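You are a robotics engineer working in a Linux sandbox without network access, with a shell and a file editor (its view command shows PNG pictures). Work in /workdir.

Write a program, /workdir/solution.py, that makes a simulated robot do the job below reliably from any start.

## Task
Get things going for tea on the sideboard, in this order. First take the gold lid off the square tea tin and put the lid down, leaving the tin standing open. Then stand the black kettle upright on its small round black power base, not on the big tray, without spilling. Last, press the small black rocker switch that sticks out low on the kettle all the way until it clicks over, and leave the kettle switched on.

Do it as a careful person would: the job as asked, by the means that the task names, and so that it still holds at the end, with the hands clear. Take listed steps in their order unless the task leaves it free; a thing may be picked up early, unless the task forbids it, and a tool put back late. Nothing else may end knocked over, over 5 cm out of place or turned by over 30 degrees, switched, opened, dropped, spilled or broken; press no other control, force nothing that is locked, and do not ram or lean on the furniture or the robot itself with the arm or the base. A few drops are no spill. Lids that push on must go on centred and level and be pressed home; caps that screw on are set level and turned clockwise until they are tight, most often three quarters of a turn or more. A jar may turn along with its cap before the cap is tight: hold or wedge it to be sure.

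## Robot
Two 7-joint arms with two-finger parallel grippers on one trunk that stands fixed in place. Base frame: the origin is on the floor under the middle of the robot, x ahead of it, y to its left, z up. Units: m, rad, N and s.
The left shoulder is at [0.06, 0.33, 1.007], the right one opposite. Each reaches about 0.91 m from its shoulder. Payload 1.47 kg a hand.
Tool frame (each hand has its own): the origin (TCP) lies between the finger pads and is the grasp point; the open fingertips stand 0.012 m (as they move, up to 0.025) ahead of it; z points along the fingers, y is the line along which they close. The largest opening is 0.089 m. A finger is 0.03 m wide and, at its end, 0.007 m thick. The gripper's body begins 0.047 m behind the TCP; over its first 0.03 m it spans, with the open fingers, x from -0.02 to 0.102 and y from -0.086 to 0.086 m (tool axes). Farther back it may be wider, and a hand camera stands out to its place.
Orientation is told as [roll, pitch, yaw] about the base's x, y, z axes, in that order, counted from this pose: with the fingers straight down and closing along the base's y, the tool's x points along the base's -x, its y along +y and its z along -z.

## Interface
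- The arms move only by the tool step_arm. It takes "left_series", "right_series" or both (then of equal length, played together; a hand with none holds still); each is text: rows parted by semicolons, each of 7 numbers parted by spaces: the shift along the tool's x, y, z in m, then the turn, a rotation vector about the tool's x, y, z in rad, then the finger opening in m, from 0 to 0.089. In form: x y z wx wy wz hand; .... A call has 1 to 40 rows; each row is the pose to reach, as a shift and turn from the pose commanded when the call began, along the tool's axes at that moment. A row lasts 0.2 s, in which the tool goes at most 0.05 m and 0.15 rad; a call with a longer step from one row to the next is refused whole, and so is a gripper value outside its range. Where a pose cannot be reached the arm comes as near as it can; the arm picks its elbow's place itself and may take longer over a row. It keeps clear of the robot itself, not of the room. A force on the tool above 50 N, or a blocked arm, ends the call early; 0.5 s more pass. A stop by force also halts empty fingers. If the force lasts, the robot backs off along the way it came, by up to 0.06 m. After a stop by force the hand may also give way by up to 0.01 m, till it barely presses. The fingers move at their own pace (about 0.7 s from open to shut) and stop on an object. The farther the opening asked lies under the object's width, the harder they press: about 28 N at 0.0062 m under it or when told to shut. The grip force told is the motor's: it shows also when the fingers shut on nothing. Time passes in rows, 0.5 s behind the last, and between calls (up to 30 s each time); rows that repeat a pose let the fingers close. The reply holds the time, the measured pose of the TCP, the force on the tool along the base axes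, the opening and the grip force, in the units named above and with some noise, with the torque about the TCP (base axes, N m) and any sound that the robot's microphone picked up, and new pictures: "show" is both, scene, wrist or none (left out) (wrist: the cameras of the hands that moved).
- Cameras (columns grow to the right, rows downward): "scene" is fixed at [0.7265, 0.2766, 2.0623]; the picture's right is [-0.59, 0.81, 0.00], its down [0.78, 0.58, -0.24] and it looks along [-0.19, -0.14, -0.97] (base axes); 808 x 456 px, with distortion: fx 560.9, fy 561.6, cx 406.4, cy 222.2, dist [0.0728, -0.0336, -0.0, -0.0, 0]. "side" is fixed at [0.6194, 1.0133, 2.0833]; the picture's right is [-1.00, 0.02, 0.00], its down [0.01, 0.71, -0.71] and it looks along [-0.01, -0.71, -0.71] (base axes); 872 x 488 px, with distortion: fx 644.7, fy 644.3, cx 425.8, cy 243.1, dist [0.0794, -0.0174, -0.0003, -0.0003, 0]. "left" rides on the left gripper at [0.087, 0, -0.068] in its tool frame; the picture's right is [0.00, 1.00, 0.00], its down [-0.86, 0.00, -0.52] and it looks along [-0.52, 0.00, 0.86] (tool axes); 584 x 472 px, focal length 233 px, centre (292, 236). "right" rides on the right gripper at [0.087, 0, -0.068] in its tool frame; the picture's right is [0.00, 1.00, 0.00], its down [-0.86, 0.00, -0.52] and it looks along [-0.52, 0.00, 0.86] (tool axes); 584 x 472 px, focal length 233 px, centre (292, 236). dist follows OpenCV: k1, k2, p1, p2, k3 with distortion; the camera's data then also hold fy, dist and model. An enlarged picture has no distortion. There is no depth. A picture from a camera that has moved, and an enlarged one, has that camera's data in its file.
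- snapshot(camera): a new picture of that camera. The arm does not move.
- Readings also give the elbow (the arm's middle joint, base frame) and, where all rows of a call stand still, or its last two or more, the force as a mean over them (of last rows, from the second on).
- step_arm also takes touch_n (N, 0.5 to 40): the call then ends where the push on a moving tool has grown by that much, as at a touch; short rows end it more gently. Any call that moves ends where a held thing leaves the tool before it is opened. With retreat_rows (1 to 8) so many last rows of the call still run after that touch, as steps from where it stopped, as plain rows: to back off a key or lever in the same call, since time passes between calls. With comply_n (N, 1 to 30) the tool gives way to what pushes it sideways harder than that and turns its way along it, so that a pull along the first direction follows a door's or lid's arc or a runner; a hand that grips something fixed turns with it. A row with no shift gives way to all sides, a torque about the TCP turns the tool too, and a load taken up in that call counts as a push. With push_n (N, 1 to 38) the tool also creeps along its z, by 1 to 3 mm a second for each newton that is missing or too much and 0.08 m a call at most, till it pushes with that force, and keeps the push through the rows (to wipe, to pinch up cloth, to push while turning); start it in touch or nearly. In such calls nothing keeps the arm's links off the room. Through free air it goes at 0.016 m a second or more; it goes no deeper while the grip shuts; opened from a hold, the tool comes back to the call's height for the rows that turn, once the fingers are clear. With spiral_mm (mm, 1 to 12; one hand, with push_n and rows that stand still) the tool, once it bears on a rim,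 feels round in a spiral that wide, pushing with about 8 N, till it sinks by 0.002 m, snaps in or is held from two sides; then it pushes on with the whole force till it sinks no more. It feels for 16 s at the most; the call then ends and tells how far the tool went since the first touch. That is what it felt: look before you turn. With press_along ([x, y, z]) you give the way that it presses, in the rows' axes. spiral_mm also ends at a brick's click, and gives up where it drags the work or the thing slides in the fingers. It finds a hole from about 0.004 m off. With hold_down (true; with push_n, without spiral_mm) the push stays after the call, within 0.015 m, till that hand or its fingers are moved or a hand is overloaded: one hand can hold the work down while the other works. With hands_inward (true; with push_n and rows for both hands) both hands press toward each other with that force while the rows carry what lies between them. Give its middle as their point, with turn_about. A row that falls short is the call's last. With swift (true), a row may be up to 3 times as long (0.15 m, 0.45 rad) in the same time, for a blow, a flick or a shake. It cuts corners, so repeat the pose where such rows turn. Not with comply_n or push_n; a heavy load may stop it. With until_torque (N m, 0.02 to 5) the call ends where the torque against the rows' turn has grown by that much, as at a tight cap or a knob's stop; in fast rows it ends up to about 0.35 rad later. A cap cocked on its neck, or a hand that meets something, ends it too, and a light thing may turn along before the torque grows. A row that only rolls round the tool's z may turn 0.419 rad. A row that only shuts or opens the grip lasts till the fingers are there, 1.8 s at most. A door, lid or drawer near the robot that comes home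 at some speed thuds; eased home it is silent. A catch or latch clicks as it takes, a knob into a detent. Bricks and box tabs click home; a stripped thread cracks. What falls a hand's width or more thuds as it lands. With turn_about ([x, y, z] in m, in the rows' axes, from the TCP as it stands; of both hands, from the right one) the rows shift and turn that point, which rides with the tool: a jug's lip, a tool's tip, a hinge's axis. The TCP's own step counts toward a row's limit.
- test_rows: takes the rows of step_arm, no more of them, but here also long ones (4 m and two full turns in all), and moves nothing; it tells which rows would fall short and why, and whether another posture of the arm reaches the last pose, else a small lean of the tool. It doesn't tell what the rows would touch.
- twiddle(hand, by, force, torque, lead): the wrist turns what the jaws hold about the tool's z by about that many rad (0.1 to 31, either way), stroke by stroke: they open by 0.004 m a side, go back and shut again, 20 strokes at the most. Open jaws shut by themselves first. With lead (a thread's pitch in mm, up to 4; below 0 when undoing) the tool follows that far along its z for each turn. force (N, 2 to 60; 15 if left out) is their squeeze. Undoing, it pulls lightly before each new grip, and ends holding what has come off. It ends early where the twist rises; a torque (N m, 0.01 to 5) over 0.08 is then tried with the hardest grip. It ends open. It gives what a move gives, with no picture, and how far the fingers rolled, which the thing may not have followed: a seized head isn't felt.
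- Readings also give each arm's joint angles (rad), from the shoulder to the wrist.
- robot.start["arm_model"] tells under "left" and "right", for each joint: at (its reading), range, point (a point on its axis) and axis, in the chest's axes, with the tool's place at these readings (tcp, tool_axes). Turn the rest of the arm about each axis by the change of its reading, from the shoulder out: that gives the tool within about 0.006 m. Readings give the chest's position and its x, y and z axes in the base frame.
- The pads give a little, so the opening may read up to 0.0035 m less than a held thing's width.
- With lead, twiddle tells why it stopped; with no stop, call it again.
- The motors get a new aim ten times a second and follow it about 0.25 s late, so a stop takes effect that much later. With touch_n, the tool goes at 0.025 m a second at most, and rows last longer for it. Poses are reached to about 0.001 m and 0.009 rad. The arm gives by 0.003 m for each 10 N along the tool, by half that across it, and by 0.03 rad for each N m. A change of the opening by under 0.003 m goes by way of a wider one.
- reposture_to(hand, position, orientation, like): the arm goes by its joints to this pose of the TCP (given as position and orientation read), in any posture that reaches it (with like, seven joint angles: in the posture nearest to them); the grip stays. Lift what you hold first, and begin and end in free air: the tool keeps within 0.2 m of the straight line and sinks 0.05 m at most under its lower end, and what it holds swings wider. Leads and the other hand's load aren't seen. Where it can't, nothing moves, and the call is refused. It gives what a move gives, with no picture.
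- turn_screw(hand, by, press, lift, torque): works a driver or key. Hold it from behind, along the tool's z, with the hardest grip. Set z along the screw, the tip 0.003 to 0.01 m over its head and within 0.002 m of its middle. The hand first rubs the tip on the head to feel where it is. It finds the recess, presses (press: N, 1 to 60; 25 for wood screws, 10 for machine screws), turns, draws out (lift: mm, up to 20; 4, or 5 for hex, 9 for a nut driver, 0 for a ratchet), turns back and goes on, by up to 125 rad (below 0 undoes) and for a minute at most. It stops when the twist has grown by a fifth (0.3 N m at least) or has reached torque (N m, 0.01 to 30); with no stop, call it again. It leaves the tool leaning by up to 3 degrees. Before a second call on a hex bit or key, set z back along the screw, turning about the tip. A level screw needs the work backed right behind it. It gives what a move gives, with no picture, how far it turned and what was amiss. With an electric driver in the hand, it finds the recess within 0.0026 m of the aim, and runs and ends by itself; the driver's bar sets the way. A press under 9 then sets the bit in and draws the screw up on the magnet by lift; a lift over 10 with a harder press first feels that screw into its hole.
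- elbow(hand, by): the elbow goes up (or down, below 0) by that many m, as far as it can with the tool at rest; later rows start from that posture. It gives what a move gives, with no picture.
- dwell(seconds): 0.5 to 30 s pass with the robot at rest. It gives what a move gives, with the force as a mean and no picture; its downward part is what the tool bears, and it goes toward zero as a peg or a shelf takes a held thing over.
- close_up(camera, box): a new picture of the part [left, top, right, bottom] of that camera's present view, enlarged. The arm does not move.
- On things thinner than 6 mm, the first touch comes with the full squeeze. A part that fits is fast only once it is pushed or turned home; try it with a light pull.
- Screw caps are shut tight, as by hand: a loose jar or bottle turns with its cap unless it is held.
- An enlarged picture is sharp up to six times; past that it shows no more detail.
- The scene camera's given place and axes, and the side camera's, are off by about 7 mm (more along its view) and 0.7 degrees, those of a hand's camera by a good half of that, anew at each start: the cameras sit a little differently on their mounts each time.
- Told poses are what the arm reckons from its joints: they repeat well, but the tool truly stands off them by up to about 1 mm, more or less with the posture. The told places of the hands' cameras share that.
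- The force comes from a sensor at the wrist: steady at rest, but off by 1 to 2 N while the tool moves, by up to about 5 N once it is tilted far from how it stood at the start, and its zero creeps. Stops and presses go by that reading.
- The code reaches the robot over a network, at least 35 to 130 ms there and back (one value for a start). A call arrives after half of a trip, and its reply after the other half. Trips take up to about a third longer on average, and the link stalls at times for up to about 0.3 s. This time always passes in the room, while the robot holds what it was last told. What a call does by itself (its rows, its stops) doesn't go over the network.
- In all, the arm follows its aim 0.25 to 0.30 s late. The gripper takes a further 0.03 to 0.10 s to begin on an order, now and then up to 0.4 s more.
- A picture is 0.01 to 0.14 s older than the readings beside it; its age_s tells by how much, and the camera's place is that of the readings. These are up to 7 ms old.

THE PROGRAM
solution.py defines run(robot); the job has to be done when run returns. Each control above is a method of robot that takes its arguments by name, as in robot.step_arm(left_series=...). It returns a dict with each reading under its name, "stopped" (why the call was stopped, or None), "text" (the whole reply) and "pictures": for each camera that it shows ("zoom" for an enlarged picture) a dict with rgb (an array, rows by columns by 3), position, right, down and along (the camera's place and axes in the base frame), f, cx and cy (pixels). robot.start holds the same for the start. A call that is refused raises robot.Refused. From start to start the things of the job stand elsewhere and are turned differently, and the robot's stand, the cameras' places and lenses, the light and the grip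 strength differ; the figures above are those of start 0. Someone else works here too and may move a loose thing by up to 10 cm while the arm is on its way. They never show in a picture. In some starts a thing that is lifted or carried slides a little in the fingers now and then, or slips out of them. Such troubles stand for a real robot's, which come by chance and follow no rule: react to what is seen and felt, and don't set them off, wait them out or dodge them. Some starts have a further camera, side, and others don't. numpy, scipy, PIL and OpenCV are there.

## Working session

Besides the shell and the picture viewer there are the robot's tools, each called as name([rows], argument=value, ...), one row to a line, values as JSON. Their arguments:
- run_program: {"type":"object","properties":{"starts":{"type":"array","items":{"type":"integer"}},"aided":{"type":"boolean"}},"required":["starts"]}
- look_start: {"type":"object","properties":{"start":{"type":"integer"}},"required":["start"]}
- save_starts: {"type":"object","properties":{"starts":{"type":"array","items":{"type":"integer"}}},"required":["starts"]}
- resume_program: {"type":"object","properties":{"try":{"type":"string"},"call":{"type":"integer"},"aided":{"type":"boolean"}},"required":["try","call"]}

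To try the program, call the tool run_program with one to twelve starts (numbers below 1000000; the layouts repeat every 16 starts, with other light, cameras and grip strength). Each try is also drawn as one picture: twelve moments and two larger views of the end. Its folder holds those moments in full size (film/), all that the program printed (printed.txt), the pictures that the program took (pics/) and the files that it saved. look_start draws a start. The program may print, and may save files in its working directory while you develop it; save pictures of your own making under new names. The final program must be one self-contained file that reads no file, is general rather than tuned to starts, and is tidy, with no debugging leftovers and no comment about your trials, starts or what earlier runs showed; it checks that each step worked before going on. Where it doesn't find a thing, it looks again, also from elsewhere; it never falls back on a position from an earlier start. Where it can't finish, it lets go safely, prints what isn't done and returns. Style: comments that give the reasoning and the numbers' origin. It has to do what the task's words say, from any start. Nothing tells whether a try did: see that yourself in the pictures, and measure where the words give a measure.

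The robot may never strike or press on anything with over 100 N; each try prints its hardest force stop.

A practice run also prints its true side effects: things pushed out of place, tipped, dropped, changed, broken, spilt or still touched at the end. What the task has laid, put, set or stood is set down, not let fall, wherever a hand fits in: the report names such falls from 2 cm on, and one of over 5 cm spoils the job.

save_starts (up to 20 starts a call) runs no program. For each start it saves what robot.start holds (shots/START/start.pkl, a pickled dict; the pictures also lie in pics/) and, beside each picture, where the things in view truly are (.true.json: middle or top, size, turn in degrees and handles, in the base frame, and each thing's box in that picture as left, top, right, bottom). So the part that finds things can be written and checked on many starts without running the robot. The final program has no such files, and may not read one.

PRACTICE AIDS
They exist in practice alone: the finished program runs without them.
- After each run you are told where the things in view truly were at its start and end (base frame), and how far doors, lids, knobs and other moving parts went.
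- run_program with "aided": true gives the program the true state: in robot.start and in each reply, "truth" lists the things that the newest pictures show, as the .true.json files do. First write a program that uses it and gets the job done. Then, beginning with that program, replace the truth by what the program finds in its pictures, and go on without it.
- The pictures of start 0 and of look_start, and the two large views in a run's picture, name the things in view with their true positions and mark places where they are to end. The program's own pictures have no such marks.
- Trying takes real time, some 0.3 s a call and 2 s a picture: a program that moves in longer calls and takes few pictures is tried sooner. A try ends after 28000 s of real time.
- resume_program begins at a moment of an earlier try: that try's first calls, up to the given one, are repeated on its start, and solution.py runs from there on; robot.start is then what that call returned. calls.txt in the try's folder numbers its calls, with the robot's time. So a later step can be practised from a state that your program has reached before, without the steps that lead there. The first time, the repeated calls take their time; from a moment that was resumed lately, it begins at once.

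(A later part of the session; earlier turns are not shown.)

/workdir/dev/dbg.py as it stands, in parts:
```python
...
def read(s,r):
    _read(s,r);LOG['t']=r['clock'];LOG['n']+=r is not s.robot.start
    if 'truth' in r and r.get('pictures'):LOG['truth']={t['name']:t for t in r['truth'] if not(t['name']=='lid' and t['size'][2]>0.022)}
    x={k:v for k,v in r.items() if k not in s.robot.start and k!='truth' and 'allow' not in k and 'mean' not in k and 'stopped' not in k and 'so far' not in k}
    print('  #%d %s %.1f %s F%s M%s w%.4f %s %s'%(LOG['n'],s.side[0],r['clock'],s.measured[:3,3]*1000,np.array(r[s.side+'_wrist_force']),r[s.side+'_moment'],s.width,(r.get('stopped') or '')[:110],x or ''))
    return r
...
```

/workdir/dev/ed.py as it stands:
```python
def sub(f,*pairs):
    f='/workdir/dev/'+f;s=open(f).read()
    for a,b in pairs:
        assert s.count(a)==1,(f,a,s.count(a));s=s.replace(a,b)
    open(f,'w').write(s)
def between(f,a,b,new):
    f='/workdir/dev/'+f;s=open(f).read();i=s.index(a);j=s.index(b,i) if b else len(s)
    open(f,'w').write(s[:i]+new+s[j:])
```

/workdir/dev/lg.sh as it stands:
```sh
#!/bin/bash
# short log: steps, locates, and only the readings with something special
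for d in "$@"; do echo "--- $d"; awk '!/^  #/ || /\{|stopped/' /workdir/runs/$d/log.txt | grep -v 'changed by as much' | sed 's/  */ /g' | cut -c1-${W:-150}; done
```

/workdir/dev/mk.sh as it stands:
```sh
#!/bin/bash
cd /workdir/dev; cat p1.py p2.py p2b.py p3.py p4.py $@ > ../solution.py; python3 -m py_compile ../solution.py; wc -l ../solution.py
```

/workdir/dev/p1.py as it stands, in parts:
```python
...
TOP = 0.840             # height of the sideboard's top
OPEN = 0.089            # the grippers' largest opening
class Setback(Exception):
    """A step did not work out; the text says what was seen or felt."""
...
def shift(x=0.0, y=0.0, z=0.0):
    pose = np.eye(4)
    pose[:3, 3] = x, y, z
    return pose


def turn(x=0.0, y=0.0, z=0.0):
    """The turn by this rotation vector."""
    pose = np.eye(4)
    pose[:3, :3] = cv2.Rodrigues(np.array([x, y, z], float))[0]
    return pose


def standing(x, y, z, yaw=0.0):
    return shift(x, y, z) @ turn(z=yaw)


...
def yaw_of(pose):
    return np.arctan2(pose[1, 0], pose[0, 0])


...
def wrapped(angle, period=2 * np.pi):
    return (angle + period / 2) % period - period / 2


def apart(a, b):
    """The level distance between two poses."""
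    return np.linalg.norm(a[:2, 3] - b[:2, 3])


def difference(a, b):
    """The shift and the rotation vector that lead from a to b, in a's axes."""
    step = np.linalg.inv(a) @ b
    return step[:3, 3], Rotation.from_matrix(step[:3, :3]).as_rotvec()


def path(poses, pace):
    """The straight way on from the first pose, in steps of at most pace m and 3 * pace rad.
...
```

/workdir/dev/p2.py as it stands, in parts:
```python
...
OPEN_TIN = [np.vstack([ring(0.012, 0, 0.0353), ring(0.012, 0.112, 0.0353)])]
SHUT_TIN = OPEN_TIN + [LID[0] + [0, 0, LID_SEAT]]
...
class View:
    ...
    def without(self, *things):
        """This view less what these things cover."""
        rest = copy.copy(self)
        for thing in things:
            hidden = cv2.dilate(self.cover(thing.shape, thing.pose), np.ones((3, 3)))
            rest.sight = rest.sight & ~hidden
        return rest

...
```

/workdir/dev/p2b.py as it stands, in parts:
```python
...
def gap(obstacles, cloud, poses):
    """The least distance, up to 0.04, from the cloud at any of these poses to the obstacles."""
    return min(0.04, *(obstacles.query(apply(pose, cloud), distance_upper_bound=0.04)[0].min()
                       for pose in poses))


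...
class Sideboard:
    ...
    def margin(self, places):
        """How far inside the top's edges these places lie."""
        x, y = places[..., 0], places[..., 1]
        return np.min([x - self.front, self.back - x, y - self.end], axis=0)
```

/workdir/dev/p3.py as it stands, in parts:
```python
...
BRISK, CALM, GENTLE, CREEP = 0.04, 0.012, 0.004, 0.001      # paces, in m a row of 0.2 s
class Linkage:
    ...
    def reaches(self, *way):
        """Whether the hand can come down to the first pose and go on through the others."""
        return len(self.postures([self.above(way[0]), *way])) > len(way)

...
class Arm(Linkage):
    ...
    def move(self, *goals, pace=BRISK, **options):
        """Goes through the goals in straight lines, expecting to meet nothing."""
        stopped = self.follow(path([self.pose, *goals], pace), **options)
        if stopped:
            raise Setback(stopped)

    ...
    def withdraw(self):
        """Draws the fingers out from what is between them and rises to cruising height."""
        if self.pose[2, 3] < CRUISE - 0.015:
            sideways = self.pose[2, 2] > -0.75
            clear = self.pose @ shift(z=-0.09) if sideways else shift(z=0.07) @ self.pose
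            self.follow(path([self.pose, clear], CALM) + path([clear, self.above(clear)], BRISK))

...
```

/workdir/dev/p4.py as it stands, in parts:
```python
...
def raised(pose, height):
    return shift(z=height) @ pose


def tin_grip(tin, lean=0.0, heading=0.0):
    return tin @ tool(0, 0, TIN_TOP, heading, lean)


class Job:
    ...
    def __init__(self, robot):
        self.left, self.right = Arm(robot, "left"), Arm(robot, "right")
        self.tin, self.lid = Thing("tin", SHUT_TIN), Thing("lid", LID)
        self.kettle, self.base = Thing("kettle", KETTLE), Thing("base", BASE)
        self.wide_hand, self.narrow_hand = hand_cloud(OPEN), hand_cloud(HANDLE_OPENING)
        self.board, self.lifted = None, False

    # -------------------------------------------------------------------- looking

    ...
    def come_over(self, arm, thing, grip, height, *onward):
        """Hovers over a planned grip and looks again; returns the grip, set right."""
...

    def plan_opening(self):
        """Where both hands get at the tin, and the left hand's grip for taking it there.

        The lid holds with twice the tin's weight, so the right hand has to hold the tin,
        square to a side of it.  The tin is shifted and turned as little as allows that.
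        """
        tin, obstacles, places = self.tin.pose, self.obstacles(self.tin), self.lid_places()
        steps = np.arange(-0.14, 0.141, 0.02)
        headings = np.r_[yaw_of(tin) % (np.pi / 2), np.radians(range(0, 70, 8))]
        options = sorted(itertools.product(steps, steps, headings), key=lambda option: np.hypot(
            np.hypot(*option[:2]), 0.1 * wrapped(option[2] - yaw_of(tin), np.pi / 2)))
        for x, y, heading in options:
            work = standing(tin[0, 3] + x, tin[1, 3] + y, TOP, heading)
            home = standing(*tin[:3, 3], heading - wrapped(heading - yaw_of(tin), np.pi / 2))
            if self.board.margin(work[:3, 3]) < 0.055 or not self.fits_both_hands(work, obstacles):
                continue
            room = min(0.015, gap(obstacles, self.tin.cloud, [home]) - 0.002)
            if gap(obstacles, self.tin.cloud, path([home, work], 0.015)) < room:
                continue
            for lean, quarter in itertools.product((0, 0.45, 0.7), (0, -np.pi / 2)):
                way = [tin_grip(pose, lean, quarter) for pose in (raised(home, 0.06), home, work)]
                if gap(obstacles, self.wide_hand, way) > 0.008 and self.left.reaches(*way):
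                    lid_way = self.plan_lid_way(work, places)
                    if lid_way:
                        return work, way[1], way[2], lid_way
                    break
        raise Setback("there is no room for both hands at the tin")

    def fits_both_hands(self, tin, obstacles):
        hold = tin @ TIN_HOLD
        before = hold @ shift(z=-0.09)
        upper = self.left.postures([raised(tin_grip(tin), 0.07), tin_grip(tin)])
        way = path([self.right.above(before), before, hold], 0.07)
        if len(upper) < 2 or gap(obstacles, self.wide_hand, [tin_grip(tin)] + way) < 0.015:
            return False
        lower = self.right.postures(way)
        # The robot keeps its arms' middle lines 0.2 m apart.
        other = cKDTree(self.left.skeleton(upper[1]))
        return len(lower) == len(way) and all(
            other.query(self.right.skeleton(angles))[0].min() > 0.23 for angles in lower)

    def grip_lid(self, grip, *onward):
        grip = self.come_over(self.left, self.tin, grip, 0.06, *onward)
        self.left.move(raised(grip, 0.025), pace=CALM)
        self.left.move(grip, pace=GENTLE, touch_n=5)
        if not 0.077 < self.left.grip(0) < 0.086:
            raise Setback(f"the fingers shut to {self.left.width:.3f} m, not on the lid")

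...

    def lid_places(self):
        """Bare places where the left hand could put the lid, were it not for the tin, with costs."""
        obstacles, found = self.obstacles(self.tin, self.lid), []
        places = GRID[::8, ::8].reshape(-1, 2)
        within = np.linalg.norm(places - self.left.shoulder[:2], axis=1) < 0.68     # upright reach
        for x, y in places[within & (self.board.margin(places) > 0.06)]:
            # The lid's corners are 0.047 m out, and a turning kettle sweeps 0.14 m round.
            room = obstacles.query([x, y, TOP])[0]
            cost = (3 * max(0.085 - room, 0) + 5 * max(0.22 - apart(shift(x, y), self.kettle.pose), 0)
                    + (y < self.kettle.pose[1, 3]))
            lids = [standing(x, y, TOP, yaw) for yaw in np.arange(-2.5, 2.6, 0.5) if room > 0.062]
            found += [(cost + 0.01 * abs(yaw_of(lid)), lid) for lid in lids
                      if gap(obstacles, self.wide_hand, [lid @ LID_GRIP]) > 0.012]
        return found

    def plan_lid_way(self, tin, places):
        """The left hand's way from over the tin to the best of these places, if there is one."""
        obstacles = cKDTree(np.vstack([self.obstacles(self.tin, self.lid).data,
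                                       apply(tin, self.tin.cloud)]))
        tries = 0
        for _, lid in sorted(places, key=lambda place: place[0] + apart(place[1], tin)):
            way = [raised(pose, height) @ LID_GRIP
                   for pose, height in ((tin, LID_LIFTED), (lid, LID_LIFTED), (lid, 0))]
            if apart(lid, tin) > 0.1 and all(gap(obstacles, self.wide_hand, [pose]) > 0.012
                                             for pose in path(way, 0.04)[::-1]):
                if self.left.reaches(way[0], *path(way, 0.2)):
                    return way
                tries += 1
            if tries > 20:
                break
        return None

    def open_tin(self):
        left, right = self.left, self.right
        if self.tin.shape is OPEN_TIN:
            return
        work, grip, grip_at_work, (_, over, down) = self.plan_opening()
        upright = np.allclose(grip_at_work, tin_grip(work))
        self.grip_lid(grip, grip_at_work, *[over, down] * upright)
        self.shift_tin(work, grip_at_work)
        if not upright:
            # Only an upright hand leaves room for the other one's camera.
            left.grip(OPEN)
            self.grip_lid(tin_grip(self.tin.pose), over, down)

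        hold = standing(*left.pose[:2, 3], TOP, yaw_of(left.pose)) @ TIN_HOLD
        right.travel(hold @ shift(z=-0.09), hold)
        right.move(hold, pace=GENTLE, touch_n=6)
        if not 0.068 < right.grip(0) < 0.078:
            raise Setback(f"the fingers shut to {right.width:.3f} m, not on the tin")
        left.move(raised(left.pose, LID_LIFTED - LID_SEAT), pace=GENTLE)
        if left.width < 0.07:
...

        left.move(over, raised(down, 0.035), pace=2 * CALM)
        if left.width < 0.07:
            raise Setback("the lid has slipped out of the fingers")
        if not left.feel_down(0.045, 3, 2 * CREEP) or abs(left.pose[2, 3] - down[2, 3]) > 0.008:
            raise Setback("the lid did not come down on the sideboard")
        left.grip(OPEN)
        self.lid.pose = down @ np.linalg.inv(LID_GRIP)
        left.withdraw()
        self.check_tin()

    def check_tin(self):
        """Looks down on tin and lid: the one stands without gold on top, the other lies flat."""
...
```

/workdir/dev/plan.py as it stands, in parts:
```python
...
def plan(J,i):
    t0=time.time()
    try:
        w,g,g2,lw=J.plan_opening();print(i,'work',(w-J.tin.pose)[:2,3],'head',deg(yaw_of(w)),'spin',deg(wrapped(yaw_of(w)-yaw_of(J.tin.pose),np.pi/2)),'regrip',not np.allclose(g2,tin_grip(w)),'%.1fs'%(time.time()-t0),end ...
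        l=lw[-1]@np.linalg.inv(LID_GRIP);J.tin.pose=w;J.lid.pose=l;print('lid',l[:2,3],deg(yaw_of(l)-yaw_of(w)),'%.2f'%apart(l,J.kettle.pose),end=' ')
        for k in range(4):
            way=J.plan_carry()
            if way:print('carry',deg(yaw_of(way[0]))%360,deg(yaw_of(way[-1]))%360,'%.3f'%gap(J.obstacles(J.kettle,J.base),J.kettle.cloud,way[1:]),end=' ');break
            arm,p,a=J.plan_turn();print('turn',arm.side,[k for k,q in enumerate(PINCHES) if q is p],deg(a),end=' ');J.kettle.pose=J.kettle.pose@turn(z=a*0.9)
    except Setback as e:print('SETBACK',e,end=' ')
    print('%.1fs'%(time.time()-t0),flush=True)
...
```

```bash
cd /workdir/dev; cat > t.py <<'E'
exec(open('/workdir/dev/ed.py').read())
between('p4.py',"    def plan_opening(","    def fits_both_hands(",'''    def plan_opening(self):
        """Where both hands get at the tin, the grips for taking it there, and the lid's way.

        The lid holds with twice the tin's weight, so the right hand has to hold the tin,
        square to a side of it.  The tin is shifted and turned as little as allows that.
        """
        tin, obstacles, places = self.tin.pose, self.obstacles(self.tin), self.lid_places()
        steps = np.arange(-0.2, 0.201, 0.02)
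        headings = np.r_[yaw_of(tin) % (np.pi / 2), np.radians(range(0, 70, 8))]
        options = sorted(itertools.product(steps, steps, headings), key=lambda option: np.hypot(
            np.hypot(*option[:2]), 0.1 * wrapped(option[2] - yaw_of(tin), np.pi / 2)))
        for x, y, heading in options:
            work = standing(tin[0, 3] + x, tin[1, 3] + y, TOP, heading)
            home = standing(*tin[:3, 3], heading - wrapped(heading - yaw_of(tin), np.pi / 2))
            if self.board.margin(work[:3, 3]) > 0.055 and self.fits_both_hands(work, obstacles):
                grips = self.plan_shift(home, work, obstacles)
                lid_way = grips and self.plan_lid_way(home, work, places)
                if lid_way:
                    return work, grips, lid_way
        raise Setback("there is no room for both hands at the tin")

    def plan_shift(self, start, goal, obstacles):
        """The left hand's grips on the tin at both poses, if it can be taken straight there."""
        room = min(0.015, gap(obstacles, self.tin.cloud, [start, goal]) - 0.002)
        if gap(obstacles, self.tin.cloud, path([start, goal], 0.015)) >= room:
            ahead = wrapped(yaw_of(goal), np.pi / 2) - yaw_of(goal)
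            for lean, quarter in itertools.product((0, 0.45, 0.7, 0.9), (0, -np.pi / 2, np.pi / 2)):
                way = [tin_grip(pose, lean, ahead + quarter)
                       for pose in (raised(start, 0.06), start, goal, raised(goal, 0.07))]
                if gap(obstacles, self.wide_hand, way) > 0.008 and self.left.reaches(*way):
                    return way[1:3]
        return None

''')
between('p4.py',"    def grip_lid(","    def lid_places(",'''    def grip_tin(self, grip, *onward):
        """Takes the tin by its top, which is 0.082 m wide with the lid and 0.074 without."""
        grip = self.come_over(self.left, self.tin, grip, 0.06, *onward)
        self.left.move(raised(grip, 0.025), pace=CALM)
        self.left.move(grip, pace=GENTLE, touch_n=5)
        if abs(self.left.grip(0) - (0.082 if self.tin.shape is SHUT_TIN else 0.074)) > 0.005:
            raise Setback(f"the fingers shut to {self.left.width:.3f} m, not on the tin's top")

    def shift_tin(self, grip):
        """Carries the tin just 4 mm up, in case it drops, and notes by how much it is moved."""
        left, before = self.left, self.left.pose
        try:
            if apart(before, grip) > 0.005 or abs(difference(before, grip)[1]).max() > 0.05:
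                left.move(raised(before, 0.004), pace=GENTLE)
                left.move(raised(grip, 0.004), pace=CALM)
                left.move(grip, pace=CREEP)
        finally:
            moved = np.r_[(left.pose - before)[:2, 3], wrapped(yaw_of(left.pose) - yaw_of(before))]
            self.tin.pose = slid(self.tin.pose, *moved)
            self.displaced += moved

    def put_tin_back(self):
        """Returns the tin to where it was found, unless it is within 0.02 m and 0.2 rad of it."""
        if np.hypot(*self.displaced[:2]) > 0.025 or abs(self.displaced[2]) > 0.2:
            home = slid(self.tin.pose, *-self.displaced)
            grips = self.plan_shift(self.tin.pose, home, self.obstacles(self.tin))
            if not grips:
                raise Setback("the tin's way back is not free")
            self.grip_tin(*grips)
            self.shift_tin(grips[1])
            self.left.grip(OPEN)

''')
sub('p4.py',("def plan_lid_way(self, tin, places):","def plan_lid_way(self, home, tin, places):"),
("            if apart(lid, tin) > 0.1 and all(gap(obstacles, self.wide_hand, [pose]) > 0.012\n                                             for pose in path(way, 0.04)[::-1]):",
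 "            aside = min(apart(lid, pose) for pose in (home, (home + tin) / 2, tin)) > 0.105\n            if aside and all(gap(obstacles, self.wide_hand, [pose]) > 0.012\n                             for pose in path(way, 0.04)[::-1]):"),
('''        left, right = self.left, self.right
        if self.tin.shape is OPEN_TIN:
            return
        work, grip, grip_at_work, (_, over, down) =''','''        left, right = self.left, self.right
        work, (grip, grip_at_work), (_, over, down) ='''),
("    def open_tin(self):\n","    def take_lid_off(self):\n"),
("self.grip_lid(grip, grip_at_work","self.grip_tin(grip, grip_at_work"),("self.grip_lid(tin_grip","self.grip_tin(tin_grip"),
("self.shift_tin(work, grip_at_work)","self.shift_tin(grip_at_work)"),
("self.grip_tin(tin_grip(self.tin.pose), over, down)","self.grip_tin(tin_grip(work), over, down)"),
('''        left.withdraw()
        self.check_tin()
''','''
    def open_tin(self):
        if self.tin.shape is SHUT_TIN:
            self.take_lid_off()
        self.put_tin_back()
        self.check_tin()
'''),
("        self.board, self.lifted = None, False\n","        self.board, self.lifted = None, False\n        self.displaced = np.zeros(3)    # how far the robot has moved the tin: x, y and yaw\n"),
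("def tin_grip(",'''def slid(pose, x, y, spin):
    return shift(x, y) @ pose @ turn(z=spin)


def tin_grip('''))
sub('dbg.py',("grip_lid","grip_tin take_lid_off"))
sub('plan.py',("w,g,g2,lw=J","w,(g,g2),lw=J"),("J.tin.pose=w;",""))
E
python3 t.py; ./mk.sh dbg.py; ./lg.sh 017_start{0,8,9,1,2,3,5,15} | grep -v '^> \|locate\|^Done\|^END' | cut -c1-135
```

```text
1248 ../solution.py
--- 017_start0
= kettle [676.6 -3.7 840. ] [ -0. -0. -82.2] true [676.9 -2.8 840.2] [ 0.1 0.2 -82.1] ['0.88', '0.84', '0.65', '0.80', '0.84', '0.94', 
 #51 l 104.3 [713.2 213.1 989.9] F[-0.1 0.3 -0.2] M[-0.05, -0.01, 0.0] w0.0820 {'heard': 'pop'}
= kettle [671.8 -2.6 862.3] [ -0.1 1.6 -130.8] true [672.3 -3.3 861.7] [ 0.2 1.7 -130.9] ['0.78', '0.91']
= kettle [ 717.8 -109.3 881.8] [ 0.2 -0.4 -138.6] true [ 718.4 -107.2 881.1] [ -0.3 0.2 -137.8] ['0.80', '0.93']
= kettle [ 790.8 -296.8 881.7] [ 0.1 -0.3 -150. ] true [ 792.3 -294.5 881. ] [ -0.2 0.5 -148.7] ['0.73', '0.93']
= kettle [ 788. -296.7 857.8] [ -0.3 -0.4 -151.3] true [ 789.8 -296.6 856. ] [ 0. 0. -150.6] ['0.90', '0.81']
--- 017_start8
= kettle [669.7 -0.8 840. ] [ 0. 0. 179.8] true [670.1 -0.3 840.1] [ 0.1 0.1 180. ] ['0.77', '0.82', '0.77', '0.73', '0.72', '0.86', '0
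 #42 l 91.0 [677.3 232. 990.3] F[-0.5 0. -0.3] M[0.0, -0.06, -0.01] w0.0817 {'heard': 'pop'}
= kettle [667. -1.3 862.9] [ 0.1 0.8 179.1] true [669.9 -0.4 862.1] [ -0.1 1.5 -179.9] ['0.65', '0.88']
= kettle [ 717.7 -104.8 876.7] [ -0.5 1.4 -168.8] true [ 715.9 -106.2 875.5] [ -0. 0.6 -168.6] ['0.71', '0.92']
= kettle [ 772.5 -303.4 871.8] [ -0.3 -9.2 -149.3] true [ 771.9 -305.2 871. ] [ 0.3 -9.7 -149.8] ['0.74', '0.91']
= kettle [ 789.1 -290.6 873.2] [ 0. -0.4 -150.1] true [ 789.8 -291.8 872.2] [ 0.4 -0.6 -150.5] ['0.74', '0.92']
= kettle [ 792.5 -291.1 856.7] [ -0.1 0.2 -150.9] true [ 793.1 -291.7 856.1] [ -0.1 0.1 -150.7] ['0.90', '0.86']
--- 017_start9
= kettle [615.2 47.7 840. ] [ 0. 0. -74.7] true None ['0.86', '0.88', '0.76', '0.71', '0.87', '0.86', '0.84', '0.89']
 #42 l 82.4 [650.1 237.1 991.1] F[ 0.1 0.4 -0.3] M[-0.07, 0.01, 0.0] w0.0816 {'heard': 'pop'}
 #68 l 142.9 [ 557.6 -30.4 1127.7] F[-0.1 0.5 -0.3] M[-0.08, 0.0, 0.01] w0.0500 {'left hand out of reach, approached as far as the arm 
= kettle [616.9 51.5 864.5] [ 0.1 2.7 -125. ] true [616.2 49.3 863.5] [ 0. 2.1 -125.7] ['0.85', '0.91']
= kettle [ 699.9 -104.8 875.9] [ 0.1 -0.1 -137.5] true [ 697.4 -105.6 874.8] [ -0. -0.7 -137.1] ['0.78', '0.92']
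= kettle [ 791.9 -290.1 881.3] [ -0.4 -0.7 -150.9] true [ 790.1 -290.1 880. ] [ -0.5 -1. -150.1] ['0.72', '0.92']
= kettle [ 794.4 -290.1 857.6] [ 0.1 0.5 -149.3] true [ 792.7 -290.6 856. ] [ -0. 0. -149.3] ['0.78', '0.85']
--- 017_start1
= kettle [665.5 17.1 840. ] [ -0. 0. 142.7] true [665. 17.7 840.1] [ 0. 0.1 142.9] ['0.71', '0.77', '0.62', '0.78', '0.86', '0.88', '0.
 #42 l 81.6 [663.9 299.7 990.6] F[0.3 0.3 0.1] M[-0.05, 0.03, 0.01] w0.0816 {'heard': 'pop'}
= kettle [661.4 14.6 864.5] [ 0. 0. -176.1] true [662.4 15.9 863.4] [ -0.2 0.3 -175.2] ['0.75', '0.90']
= kettle [ 708. -134.1 881. ] [ 0.4 0.4 -163.2] true [ 705.9 -131.9 879.2] [ -0. -0.2 -162.7] ['0.75', '0.90']
= kettle [ 755.4 -307.6 881.2] [ -0.7 -0.6 -150.2] true [ 754.9 -307. 879.8] [ -0.6 -0.8 -149.9] ['0.69', '0.93']
= kettle [ 753.9 -306.4 857.7] [ -0.6 0.5 -152.6] true [ 753.8 -307. 856.1] [ 0.1 0.1 -152.5] ['0.84', '0.78']
--- 017_start2
= kettle [679.7 86.5 840. ] [ -0. -0. -103.] true None ['0.79', '0.86', '0.84', '0.75', '0.85', '0.82', '0.89', '0.85']
 #42 l 84.5 [634.4 265. 990.5] F[ 0.2 0.4 -0.3] M[-0.06, 0.02, 0.0] w0.0816 {'heard': 'pop'}
= kettle [680.8 90.5 864.8] [ -0.3 2.2 -103.2] true [680.8 89.2 864.1] [ -0.3 2.2 -103.1] ['0.58', '0.94']
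= kettle [731.1 -63.9 885.5] [ 0.3 -0.6 -123.9] true [730.7 -64.4 883.9] [ 0.2 -0.5 -124. ] ['0.72', '0.95']
= kettle [ 787.8 -240.4 881.9] [ -0.7 -0.8 -151.4] true [ 789.3 -241.3 879.9] [ -0.2 -0.3 -150.2] ['0.65', '0.90']
= kettle [ 790.9 -243.4 858.1] [ -0.1 0.5 -148.3] true [ 791.4 -244.4 856. ] [ -0.2 -0. -148.5] ['0.89', '0.84']
--- 017_start3
= kettle [699.5 -17.3 840. ] [ 0. -0. -168.9] true [700. -17.2 840. ] [ -0. -0. -168.8] ['0.77', '0.88', '0.87', '0.86', '0.77', '0.89'
 #50 l 97.0 [698.7 165.5 990. ] F[-0.3 0.4 -0.2] M[-0.06, -0.05, 0.0] w0.0818 {'heard': 'pop'}
= kettle [699.7 -16.7 866.8] [ -0.3 1.5 -168.7] true [700. -16.1 865.7] [ -0.1 1.3 -168.5] ['0.75', '0.90']
= kettle [ 770.6 -157.7 881.2] [ 0.4 0.2 -160.2] true [ 768.8 -156.9 879.8] [ 0.2 -0.5 -160.4] ['0.82', '0.91']
= kettle [ 848.6 -325.8 881.7] [ -0.5 -1. -150.4] true [ 848.7 -326. 880.1] [ -0.3 -1.2 -150.5] ['0.77', '0.95']
= kettle [ 850.3 -324.5 857.7] [ -0.2 0.2 -151.1] true [ 852.5 -325.5 856. ] [ 0. -0. -151.1] ['0.88', '0.78']
--- 017_start5
= kettle [664. 83. 840.] [ -0. 0. -115.6] true None ['0.85', '0.90', '0.87', '0.85', '0.84', '0.84', '0.88', '0.89']
 #39 l 75.4 [622.8 264.2 989.7] F[-0.1 0.1 -0.1] M[0.0, -0.02, -0.01] w0.0815 {'heard': 'pop'}
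= kettle [663.9 84. 865.6] [ -0.6 1.5 -115.7] true [663.1 81.7 864.4] [ -0.4 0.5 -115.7] ['0.85', '0.89']
= kettle [722.8 -65.4 881.2] [ 0. -0.1 -131.4] true [720.7 -66.8 879.9] [ 0.2 -1. -131. ] ['0.83', '0.92']
= kettle [ 789.3 -243.6 880.1] [ 0. -1.1 -150.3] true [ 788.9 -243.6 879.5] [ 0.2 -1.4 -149.9] ['0.75', '0.94']
= kettle [ 792.9 -238.9 856.4] [ -0.4 -0. -150.2] true [ 793.2 -239.3 855.9] [ -0.1 -0.1 -150.4] ['0.85', '0.87']
--- 017_start15
= kettle [ 611.6 -110. 840. ] [ 0. 0. 84.1] true [ 612.3 -110.7 840.1] [-0.1 0.1 84.5] ['0.90', '0.87', '0.82', '0.87', '0.89', '0.93',
 #38 l 78.5 [605.6 188. 990.1] F[0.6 0.4 0.1] M[-0.06, 0.08, 0.0] w0.0815 {'heard': 'pop'}
= kettle [ 611.2 -109.6 867.7] [ -0. 1.3 177.3] true [ 613.6 -109.7 867.3] [ -0.1 2. 178. ] ['0.76', '0.92']
= kettle [ 659.4 -167.2 878.9] [ 0.2 0.1 -173.7] true [ 661.2 -166.5 878.4] [ 0.1 0.7 -172.8] ['0.69', '0.94']
= kettle [ 784.8 -315.9 881. ] [ -0.1 -0.8 -149.9] true [ 786.4 -313.4 880.5] [ -0.4 0.2 -148.6] ['0.76', '0.93']
= kettle [ 786.5 -313.1 857.6] [ -0.2 0.1 -149.2] true [ 788. -313.8 856. ] [ -0. 0.1 -149. ] ['0.91', '0.85']
```

run_program(starts=[16,10,11,28], aided=true)

```text
start 16: the program ran to its end; ended at 268 s after 139 calls; force stops 0; side effects: none; picture: runs/018_start16/film.png
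truly, at the start (base frame, m): tea tin middle [0.793, 0.213, 0.896], turned 167.0 degrees; kettle middle [0.681, -0.034, 0.938], turned -82.0 degrees; kettle base middle [0.791, -0.296, 0.851], turned -149.0 degrees; kettle switch middle [0.589, -0.071, 0.862], turned to -0.0 degrees (shut 0.0, open 14.0); kettle lid middle [0.678, -0.007, 1.039], turned to -0.0 degrees (shut 0.0, open 82.0)
truly, at the end (base frame, m): tea tin middle [0.795, 0.215, 0.896], turned 165.0 degrees; kettle middle [0.764, -0.312, 0.954], turned -149.0 degrees; kettle base middle [0.791, -0.296, 0.851], turned -149.0 degrees; kettle switch middle [0.696, -0.242, 0.869], turned to 14.0 degrees (shut 0.0, open 14.0); kettle lid middle [0.789, -0.299, 1.055], turned to -0.0 degrees (shut 0.0, open 82.0); lid middle [0.624, 0.293, 0.849], turned 94.0 degrees; saucer middle [0.692, 0.44, 0.85], turned 180.0 degrees
truly, parts that move: kettle switch turns from 0 (shut) to 14 (open) degrees: -0 at the start, -0 to 14 on the way, 14 at the end; kettle lid turns from 0 (shut) to 82 (open) degrees: -0 at the start, -0 to -0 on the way, -0 at the end; top sideboard drawer slides from 0 (shut) to 348 (open) mm: 0 at the start, 0 to 0 on the way, 0 at the end
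Done: open the tea tin
Done: stand the kettle on its base
Done: switch the kettle on
END 268.4 139 cpu 20.587516455

start 10: the program ran to its end; ended at 206 s after 119 calls; force stops 0; side effects: none; picture: runs/018_start10/film.png
truly, at the start (base frame, m): tea tin middle [0.571, 0.152, 0.896], turned -64.0 degrees; kettle middle [0.639, -0.05, 0.938], turned -180.0 degrees; kettle base middle [0.844, -0.351, 0.851], turned 8.0 degrees; kettle switch middle [0.615, 0.047, 0.862], turned to -0.0 degrees (shut 0.0, open 14.0); lid middle [0.571, 0.152, 0.947], turned -64.0 degrees; kettle lid middle [0.667, -0.051, 1.039], turned to -0.0 degrees (shut 0.0, open 82.0); saucer middle [0.642, 0.39, 0.85], turned -180.0 degrees
truly, at the end (base frame, m): tea tin middle [0.571, 0.153, 0.896], turned -64.0 degrees; kettle middle [0.826, -0.37, 0.954], turned -150.0 degrees; kettle base middle [0.852, -0.355, 0.851], turned 3.0 degrees; kettle switch middle [0.758, -0.299, 0.869], turned to 14.0 degrees (shut 0.0, open 14.0); saucer middle [0.642, 0.39, 0.85], turned -180.0 degrees; kettle lid middle [0.85, -0.356, 1.055], turned to -0.0 degrees (shut 0.0, open 82.0); sponge middle [0.672, 0.63, 0.86]
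truly, parts that move: kettle switch turns from 0 (shut) to 14 (open) degrees: -0 at the start, -0 to 14 on the way, 14 at the end; kettle lid turns from 0 (shut) to 82 (open) degrees: -0 at the start, -0 to -0 on the way, -0 at the end; top sideboard drawer slides from 0 (shut) to 348 (open) mm: 0 at the start, 0 to 0 on the way, 0 at the end
Done: open the tea tin
Done: stand the kettle on its base
Done: switch the kettle on
END 206.3 119 cpu 16.608799679

start 11: the program ran to its end; ended at 352 s after 202 calls; force stops 0; side effects: kettle base cord was pushed out of place; picture: runs/018_start11/film.png
truly, at the start (base frame, m): tea tin middle [0.577, 0.201, 0.896], turned -82.0 degrees; kettle middle [0.646, 0.025, 0.938], turned 14.0 degrees; kettle base middle [0.85, -0.311, 0.851], turned 115.0 degrees; kettle switch middle [0.694, -0.063, 0.862], turned to -0.0 degrees (shut 0.0, open 14.0); kettle lid middle [0.619, 0.018, 1.039], turned to -0.0 degrees (shut 0.0, open 82.0); lid middle [0.577, 0.201, 0.947], turned -82.0 degrees
truly, at the end (base frame, m): tea tin middle [0.577, 0.2, 0.896], turned -82.0 degrees; kettle middle [0.816, -0.395, 0.954], turned -149.0 degrees; kettle base middle [0.845, -0.382, 0.851], turned 159.0 degrees; kettle switch middle [0.747, -0.326, 0.868], turned to 14.0 degrees (shut 0.0, open 14.0); saucer middle [0.642, 0.44, 0.85], turned 180.0 degrees; kettle lid middle [0.84, -0.381, 1.055], turned to -0.0 degrees (shut 0.0, open 82.0)
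truly, parts that move: kettle switch turns from 0 (shut) to 14 (open) degrees: -0 at the start, -0 to 14 on the way, 14 at the end; kettle lid turns from 0 (shut) to 82 (open) degrees: -0 at the start, -0 to -0 on the way, -0 at the end; top sideboard drawer slides from 0 (shut) to 348 (open) mm: 0 at the start, 0 to 0 on the way, 0 at the end
Done: open the tea tin
Trying to stand the kettle on its base: the kettle does not stay over its base
Done: stand the kettle on its base
Done: switch the kettle on
END 352.0 202 cpu 28.819011938

start 28: the program ran to its end; ended at 225 s after 121 calls; force stops 0; side effects: none; picture: runs/018_start28/film.png
truly, at the start (base frame, m): tea tin middle [0.578, 0.209, 0.896], turned 132.0 degrees; kettle middle [0.681, -0.005, 0.938], turned -5.0 degrees; kettle base middle [0.791, -0.291, 0.851], turned -19.0 degrees; kettle switch middle [0.697, -0.103, 0.862], turned to -0.0 degrees (shut 0.0, open 14.0); lid middle [0.578, 0.209, 0.947], turned 132.0 degrees; kettle lid middle [0.653, -0.002, 1.039], turned to -0.0 degrees (shut 0.0, open 82.0)
truly, at the end (base frame, m): tea tin middle [0.578, 0.209, 0.896], turned 132.0 degrees; kettle middle [0.765, -0.306, 0.954], turned -150.0 degrees; kettle base middle [0.791, -0.291, 0.851], turned -19.0 degrees; kettle switch middle [0.697, -0.235, 0.869], turned to 14.0 degrees (shut 0.0, open 14.0); kettle lid middle [0.79, -0.292, 1.055], turned to -0.0 degrees (shut 0.0, open 82.0); saucer middle [0.642, 0.44, 0.85], turned 180.0 degrees
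truly, parts that move: kettle switch turns from 0 (shut) to 14 (open) degrees: -0 at the start, -0 to 14 on the way, 14 at the end; kettle lid turns from 0 (shut) to 82 (open) degrees: -0 at the start, -0 to -0 on the way, -0 at the end
Done: open the tea tin
Done: stand the kettle on its base
Done: switch the kettle on
END 224.8 121 cpu 16.718033166
```

```bash
cd /workdir/runs; sed -n '/> carry_kettle/,/> survey/p' 018_start11/log.txt | sed 's/  */ /g' | grep -v '#[0-9]* l' | cut -c1-135 | head -64; echo; sed -n '/> carry_kettle/,/Done/p' 018_start10/log.txt | sed 's/  */ /g' | grep -v '#[0-9]* l' | cut -c1-135
```

```text
> carry_kettle 167.4
 #84 r 173.2 [ 681.3 -229.3 1030.6] F[ -0.5 -1.1 -14. ] M[-0.73, 0.57, 0.08] w0.0133 
 #87 r 175.3 [ 681.3 -229.3 1030.5] F[ -0.2 -0.8 -13.5] M[-0.72, 0.6, 0.09] w0.0133 
= kettle [ 740.7 -159.1 884.5] [ 0. 0.7 -129.9] true [ 738.8 -160.9 883. ] [ -0.2 -0.2 -130.2] ['0.85', '0.91']
 #89 r 181.4 [ 771.4 -358.2 1029.7] F[ -0.5 0.5 -14.2] M[-0.25, 0.94, 0.21] w0.0133 
 #93 r 186.1 [ 771.3 -357.7 1029.9] F[ -0.8 0.4 -14.2] M[-0.22, 0.89, 0.21] w0.0133 
= kettle [ 838.1 -318.5 877.6] [ -0.4 -4.5 -150.3] true [ 839.3 -317.3 876.2] [ -0.3 -4.1 -149.6] ['0.83', '0.94']
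= locate base [ 837.5 -334.4 840. ] [-0. -0. 7.6] 0.81
 #95 r 188.8 [ 760.7 -378.3 1018.7] F[ 0.5 1.5 -13.9] M[-0.14, 0.79, 0.41] w0.0133 
 #98 r 190.9 [ 760.7 -378. 1018.9] F[ 0.7 1.5 -13.7] M[-0.15, 0.79, 0.42] w0.0133 
= kettle [ 838.5 -331.9 872.9] [ -0.1 0.4 -149.7] true [ 838.8 -331.1 871.9] [ -0.2 0.5 -149.2] ['0.78', '0.94']
= locate base [ 837. -340.5 840. ] [ 0. -0. -1.7] 0.83
 #100 r 192.3 [ 759.3 -386.1 1018.9] F[ 0.5 2.1 -13.7] M[-0.22, 0.9, 0.4] w0.0133 
 #103 r 194.5 [ 759.4 -386.5 1018.8] F[ 0.5 1.3 -13.9] M[-0.15, 0.83, 0.41] w0.0133 
= kettle [ 835.8 -342.7 872.5] [ -0. -0.5 -150.1] true [ 836.6 -340.7 871.6] [ -0.2 -0. -149.7] ['0.72', '0.96']
= locate base [ 836.7 -349. 840. ] [ 0. -0. 6.8] 0.85
 #105 r 195.9 [ 759.4 -392.8 1017.5] F[ 0.2 1.4 -13.8] M[-0.23, 0.93, 0.37] w0.0133 
 #108 r 198.1 [ 759.4 -392.8 1017.3] F[ 0.2 1.2 -13.7] M[-0.2, 0.92, 0.41] w0.0133 
= kettle [ 837.6 -347.8 871.4] [ 0. 0.2 -150.2] true [ 837.5 -346.8 870.4] [ -0.1 0.3 -149.8] ['0.75', '0.96']
= locate base [ 836.7 -355.6 840. ] [ 0. -0. 4.3] 0.82
 #110 r 199.6 [ 758.6 -402.3 1017.8] F[ 0.2 0.9 -13.4] M[-0.24, 0.97, 0.37] w0.0133 
 #113 r 201.7 [ 758.4 -401.3 1018. ] F[ -0.2 0.9 -13.7] M[-0.22, 0.92, 0.36] w0.0133 
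= kettle [ 836.7 -356.1 871.8] [ 0.2 0.2 -149.1] true [ 835.7 -355.6 870.6] [ -0.1 -0. -149.5] ['0.75', '0.95']
= locate base [ 837.9 -364.5 840. ] [ 0. -0. 6.8] 0.85
 #115 r 203.2 [ 760.1 -408.7 1018.3] F[ -0.6 1.1 -13.4] M[-0.25, 0.96, 0.34] w0.0133 
 #116 r 210.1 [ 679.1 -231.5 1030.4] F[ 0.1 -1. -13.5] M[-0.57, 0.57, 0.13] w0.0136 
Trying to stand the kettle on its base: the kettle does not stay over its base
> let_go 210.1
 #117 r 213.8 [ 679.4 -231. 1004.8] F[-0.7 -1.4 -9.4] M[-0.27, 0.37, 0.19] w0.0136 stopped in row 16 (right hand): the force on the too
 #118 r 215.4 [ 680.9 -231.5 1008.6] F[-3.1 -3.2 -1.3] M[0.01, -0.01, 0.21] w0.0505 
 #119 r 218.7 [ 626.7 -237.4 1167.4] F[ 0. -0.9 0.5] M[0.07, 0.01, 0.11] w0.0505 
 #120 r 220.5 [ 450.2 -349.6 1199.8] F[-0.5 -0.7 0.4] M[0.11, -0.06, 0.09] w0.0505 
> survey 223.8
> carry_kettle 285.4
 #165 r 288.2 [ 684.4 -263.1 1030.9] F[ -0.7 -0.7 -13.7] M[-0.6, 0.7, 0.1] w0.0133 
 #168 r 290.4 [ 684.5 -263. 1031. ] F[ -0.3 -0.9 -13.4] M[-0.58, 0.71, 0.12] w0.0133 
= kettle [ 752.5 -202.1 885.5] [ 0.2 0.7 -137.5] true [ 751.9 -202.8 884.5] [ 0.3 0.3 -137.6] ['0.81', '0.92']
 #170 r 296.9 [ 760.9 -415.5 1027.2] F[ -0.9 1.8 -13.6] M[-0.26, 0.91, 0.31] w0.0133 
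 #174 r 300.8 [ 760.7 -415.8 1027.5] F[ -0.9 0.8 -13.7] M[-0.21, 0.94, 0.32] w0.0133 
= kettle [ 835.2 -371.8 879.7] [ -0.5 -1. -150.9] true [ 835.6 -371.3 879. ] [ -0.4 -0.9 -150. ] ['0.77', '0.93']
= locate base [ 842.6 -377.4 840. ] [-0. -0. 13.9] 0.79
 #176 r 302.6 [ 766.1 -422.2 1018.5] F[ -1.4 1. -13.3] M[-0.26, 1.0, 0.33] w0.0133 
 #179 r 304.7 [ 766.2 -422.9 1018.2] F[ -1.3 0.8 -13.4] M[-0.24, 0.96, 0.33] w0.0133 
= kettle [ 842.3 -376.1 872.6] [ -0.6 -0. -150.8] true [ 843.2 -376.7 871.3] [ -0.1 0.2 -149.1] ['0.70', '0.92']
= locate base [ 844.6 -380.3 840. ] [-0. -0. 16.4] 0.82
 #181 r 306.3 [ 768. -426.7 1018. ] F[ -1.2 1.1 -13.5] M[-0.22, 0.9, 0.36] w0.0133 
 #182 r 311.7 [ 767.6 -427.1 1003.2] F[-0.5 -0.5 -8.2] M[-0.18, 0.77, 0.25] w0.0133 stopped in row 24 (right hand): the force on the to
 #183 r 314.7 [ 765.6 -427.9 1001.6] F[ 0.2 -1.1 2.6] M[0.02, 0.07, 0.16] w0.0499 
 #184 r 316.9 [ 768.2 -427.1 1089.3] F[-0.3 -0.9 0.3] M[0.09, -0.04, 0.12] w0.0499 
 #185 r 318.9 [ 763.7 -425.1 1165.3] F[ 0.2 -0.6 -0.1] M[0.06, 0.0, 0.12] w0.0499 
 #186 r 321.4 [ 624.5 -366.4 1169.9] F[ 0. -1. 0.3] M[0.1, 0.0, 0.26] w0.0499 
 #187 r 322.4 [ 624.8 -366.2 1169.9] F[ 0. -0.7 0.4] M[0.08, 0.03, 0.22] w0.0499 
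= kettle [ 841.6 -379.1 857.8] [ -0.3 -0.1 -149.1] true [ 843. -378.7 856.1] [ -0. 0.1 -148.7] ['0.86', '0.79']
Done: stand the kettle on its base
> switch_on 323.5
 #192 r 329.0 [ 624.9 -366.3 1169.8] F[-0.2 -0.8 0.5] M[0.07, 0.0, 0.23] w0.0000 
 #193 r 331.0 [ 586. -296.7 1170.3] F[-0.2 -0.7 0.2] M[0.12, -0.02, 0.15] w0.0000 
 #194 r 332.7 [ 683.1 -291. 996. ] F[-0.1 -0.8 0.6] M[0.14, 0.02, 0.15] w0.0000 
 #195 r 334.7 [ 732.7 -319. 940.6] F[-0.1 -0.8 0.4] M[0.13, -0.01, 0.16] w0.0000 
 #196 r 336.5 [ 733.1 -318.4 918.6] F[-0.1 -0.7 0.4] M[0.13, 0.0, 0.15] w0.0000 
 #197 r 342.8 [ 732.6 -318.2 897.3] F[-0.4 -0.8 1. ] M[0.13, -0.03, 0.17] w0.0000 stopped in row 28 (right hand): the force on the tool
 #198 r 345.6 [ 683.9 -291.4 995.9] F[-0.1 -0.7 0.5] M[0.14, 0.01, 0.15] w0.0000 
 #199 r 346.6 [ 683.9 -291.4 996. ] F[ 0. -0.7 0.6] M[0.13, 0.03, 0.14] w0.0000 
 #201 r 349.9 [ 570.9 -267.1 1169.9] F[ 0.4 -0.8 0.3] M[0.14, 0.04, 0.13] w0.0000 

> carry_kettle 120.2
 #67 r 124.7 [ 661.9 -208.4 1029.2] F[ 0.4 -0.1 -10.3] M[0.15, 0.55, 0.21] w0.0141 
 #70 r 126.9 [ 661.4 -207.8 1029.1] F[ 0.5 -0.3 -11.2] M[0.16, 0.59, 0.23] w0.0141 
= kettle [ 715.6 -182.7 870.2] [ -4.6 -11. -171.8] true [ 702.3 -185. 861.2] [ -3.2 -16.6 -163.7] ['0.45', '0.41']
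 #72 r 136.0 [ 768.9 -400.1 1027.1] F[ 0. -2.6 -10.5] M[-0.1, 0.72, 0.14] w0.0132 
 #76 r 140.3 [ 769.4 -399.6 1027.5] F[ 0.3 -1.3 -10.7] M[-0.05, 0.68, 0.17] w0.0132 
= kettle [ 833.4 -370.5 868.6] [ 5.4 -8. -147.3] true [ 833.7 -370.2 868.3] [ 5.3 -8.3 -144.9] ['0.69', '0.79']
= locate base [ 851.5 -356. 840. ] [ 0. 0. 10.4] 0.84
 #78 r 144.7 [ 774.2 -405.5 1017. ] F[ 0.5 -2.1 -12.9] M[-0.36, 0.87, 0.15] w0.0132 
 #81 r 146.9 [ 774.1 -405.3 1017.2] F[ 0.3 -1.9 -13.3] M[-0.37, 0.99, 0.18] w0.0132 
= kettle [ 846.8 -362.1 866.4] [ 0.9 -2.4 -147.7] true [ 846.6 -363. 864.6] [ 1. -2.9 -148.3] ['0.77', '0.91']
= locate base [ 852.5 -355.7 840. ] [ 0. 0. 15.] 0.86
 #83 r 148.9 [ 773.1 -401.6 1019. ] F[ 0.6 -2.1 -12.9] M[-0.36, 1.1, 0.24] w0.0132 
 #86 r 151.1 [ 773.4 -401.3 1019.1] F[ 0.2 -2. -13.2] M[-0.36, 1.01, 0.19] w0.0132 
= kettle [ 848.4 -358. 868.5] [ -0.2 -1.9 -150. ] true [ 847.8 -358.4 867.7] [ 0. -2.1 -150.3] ['0.75', '0.91']
= locate base [ 852.6 -355.2 840. ] [ 0. 0. 15.] 0.88
 #88 r 152.9 [ 773.7 -400.5 1019.7] F[ 0.6 -2.4 -13.1] M[-0.37, 0.99, 0.23] w0.0132 
 #91 r 155.1 [ 773. -400.6 1019.9] F[ 0.7 -2. -12.9] M[-0.36, 1.07, 0.25] w0.0132 
= kettle [ 844.1 -360.8 866.9] [ 0. -3.7 -150.4] true [ 844.9 -360.6 866.7] [ 0.4 -3.4 -150.5] ['0.79', '0.92']
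= locate base [ 852.5 -354.3 840. ] [ 0. 0. 11.9] 0.89
 #93 r 157.3 [ 773.5 -399.5 1019.8] F[ 0.6 -2.4 -13.1] M[-0.41, 1.04, 0.27] w0.0132 
 #96 r 159.5 [ 773.6 -399.5 1020. ] F[ 0.7 -2.3 -12.9] M[-0.39, 1.07, 0.27] w0.0132 
= kettle [ 850.7 -355. 872.1] [ 0.2 -0.6 -150.4] true [ 852.4 -353.9 871.4] [ 0.3 -0. -149.8] ['0.80', '0.89']
= locate base [ 852.5 -355.2 840. ] [0. 0. 4.2] 0.88
 #98 r 161.1 [ 774.5 -400.8 1018.7] F[ 0.6 -1.5 -13.1] M[-0.36, 0.99, 0.27] w0.0132 
 #99 r 167.3 [ 774.2 -401.5 1003.6] F[ 0.5 -1.5 -2.2] M[-0.31, 0.82, 0.27] w0.0132 stopped in row 28 (right hand): the force on the too
 #100 r 169.5 [ 774.1 -401.9 1003.8] F[ 0.7 -2.2 0.9] M[0.09, 0.22, 0.27] w0.0501 
 #101 r 171.7 [ 775.4 -400.8 1093.5] F[ 0.6 -2.3 0.5] M[0.11, 0.17, 0.28] w0.0501 
 #102 r 174.2 [ 689.6 -438. 1171.2] F[ 0.3 -2.2 1.1] M[0.08, 0.21, 0.26] w0.0501 
 #103 r 176.6 [ 632.3 -347.9 1170.2] F[ 0.5 -1.4 0.3] M[0.11, 0.11, 0.19] w0.0501 
 #104 r 177.7 [ 632.7 -348.1 1170.1] F[ 0.6 -1.4 0.1] M[0.1, 0.1, 0.19] w0.0501 
= kettle [ 851.7 -353.5 857.4] [ 0. 0.4 -149.7] true [ 852.7 -353.7 856. ] [ -0. -0. -149.5] ['0.87', '0.80']
Done: stand the kettle on its base
```

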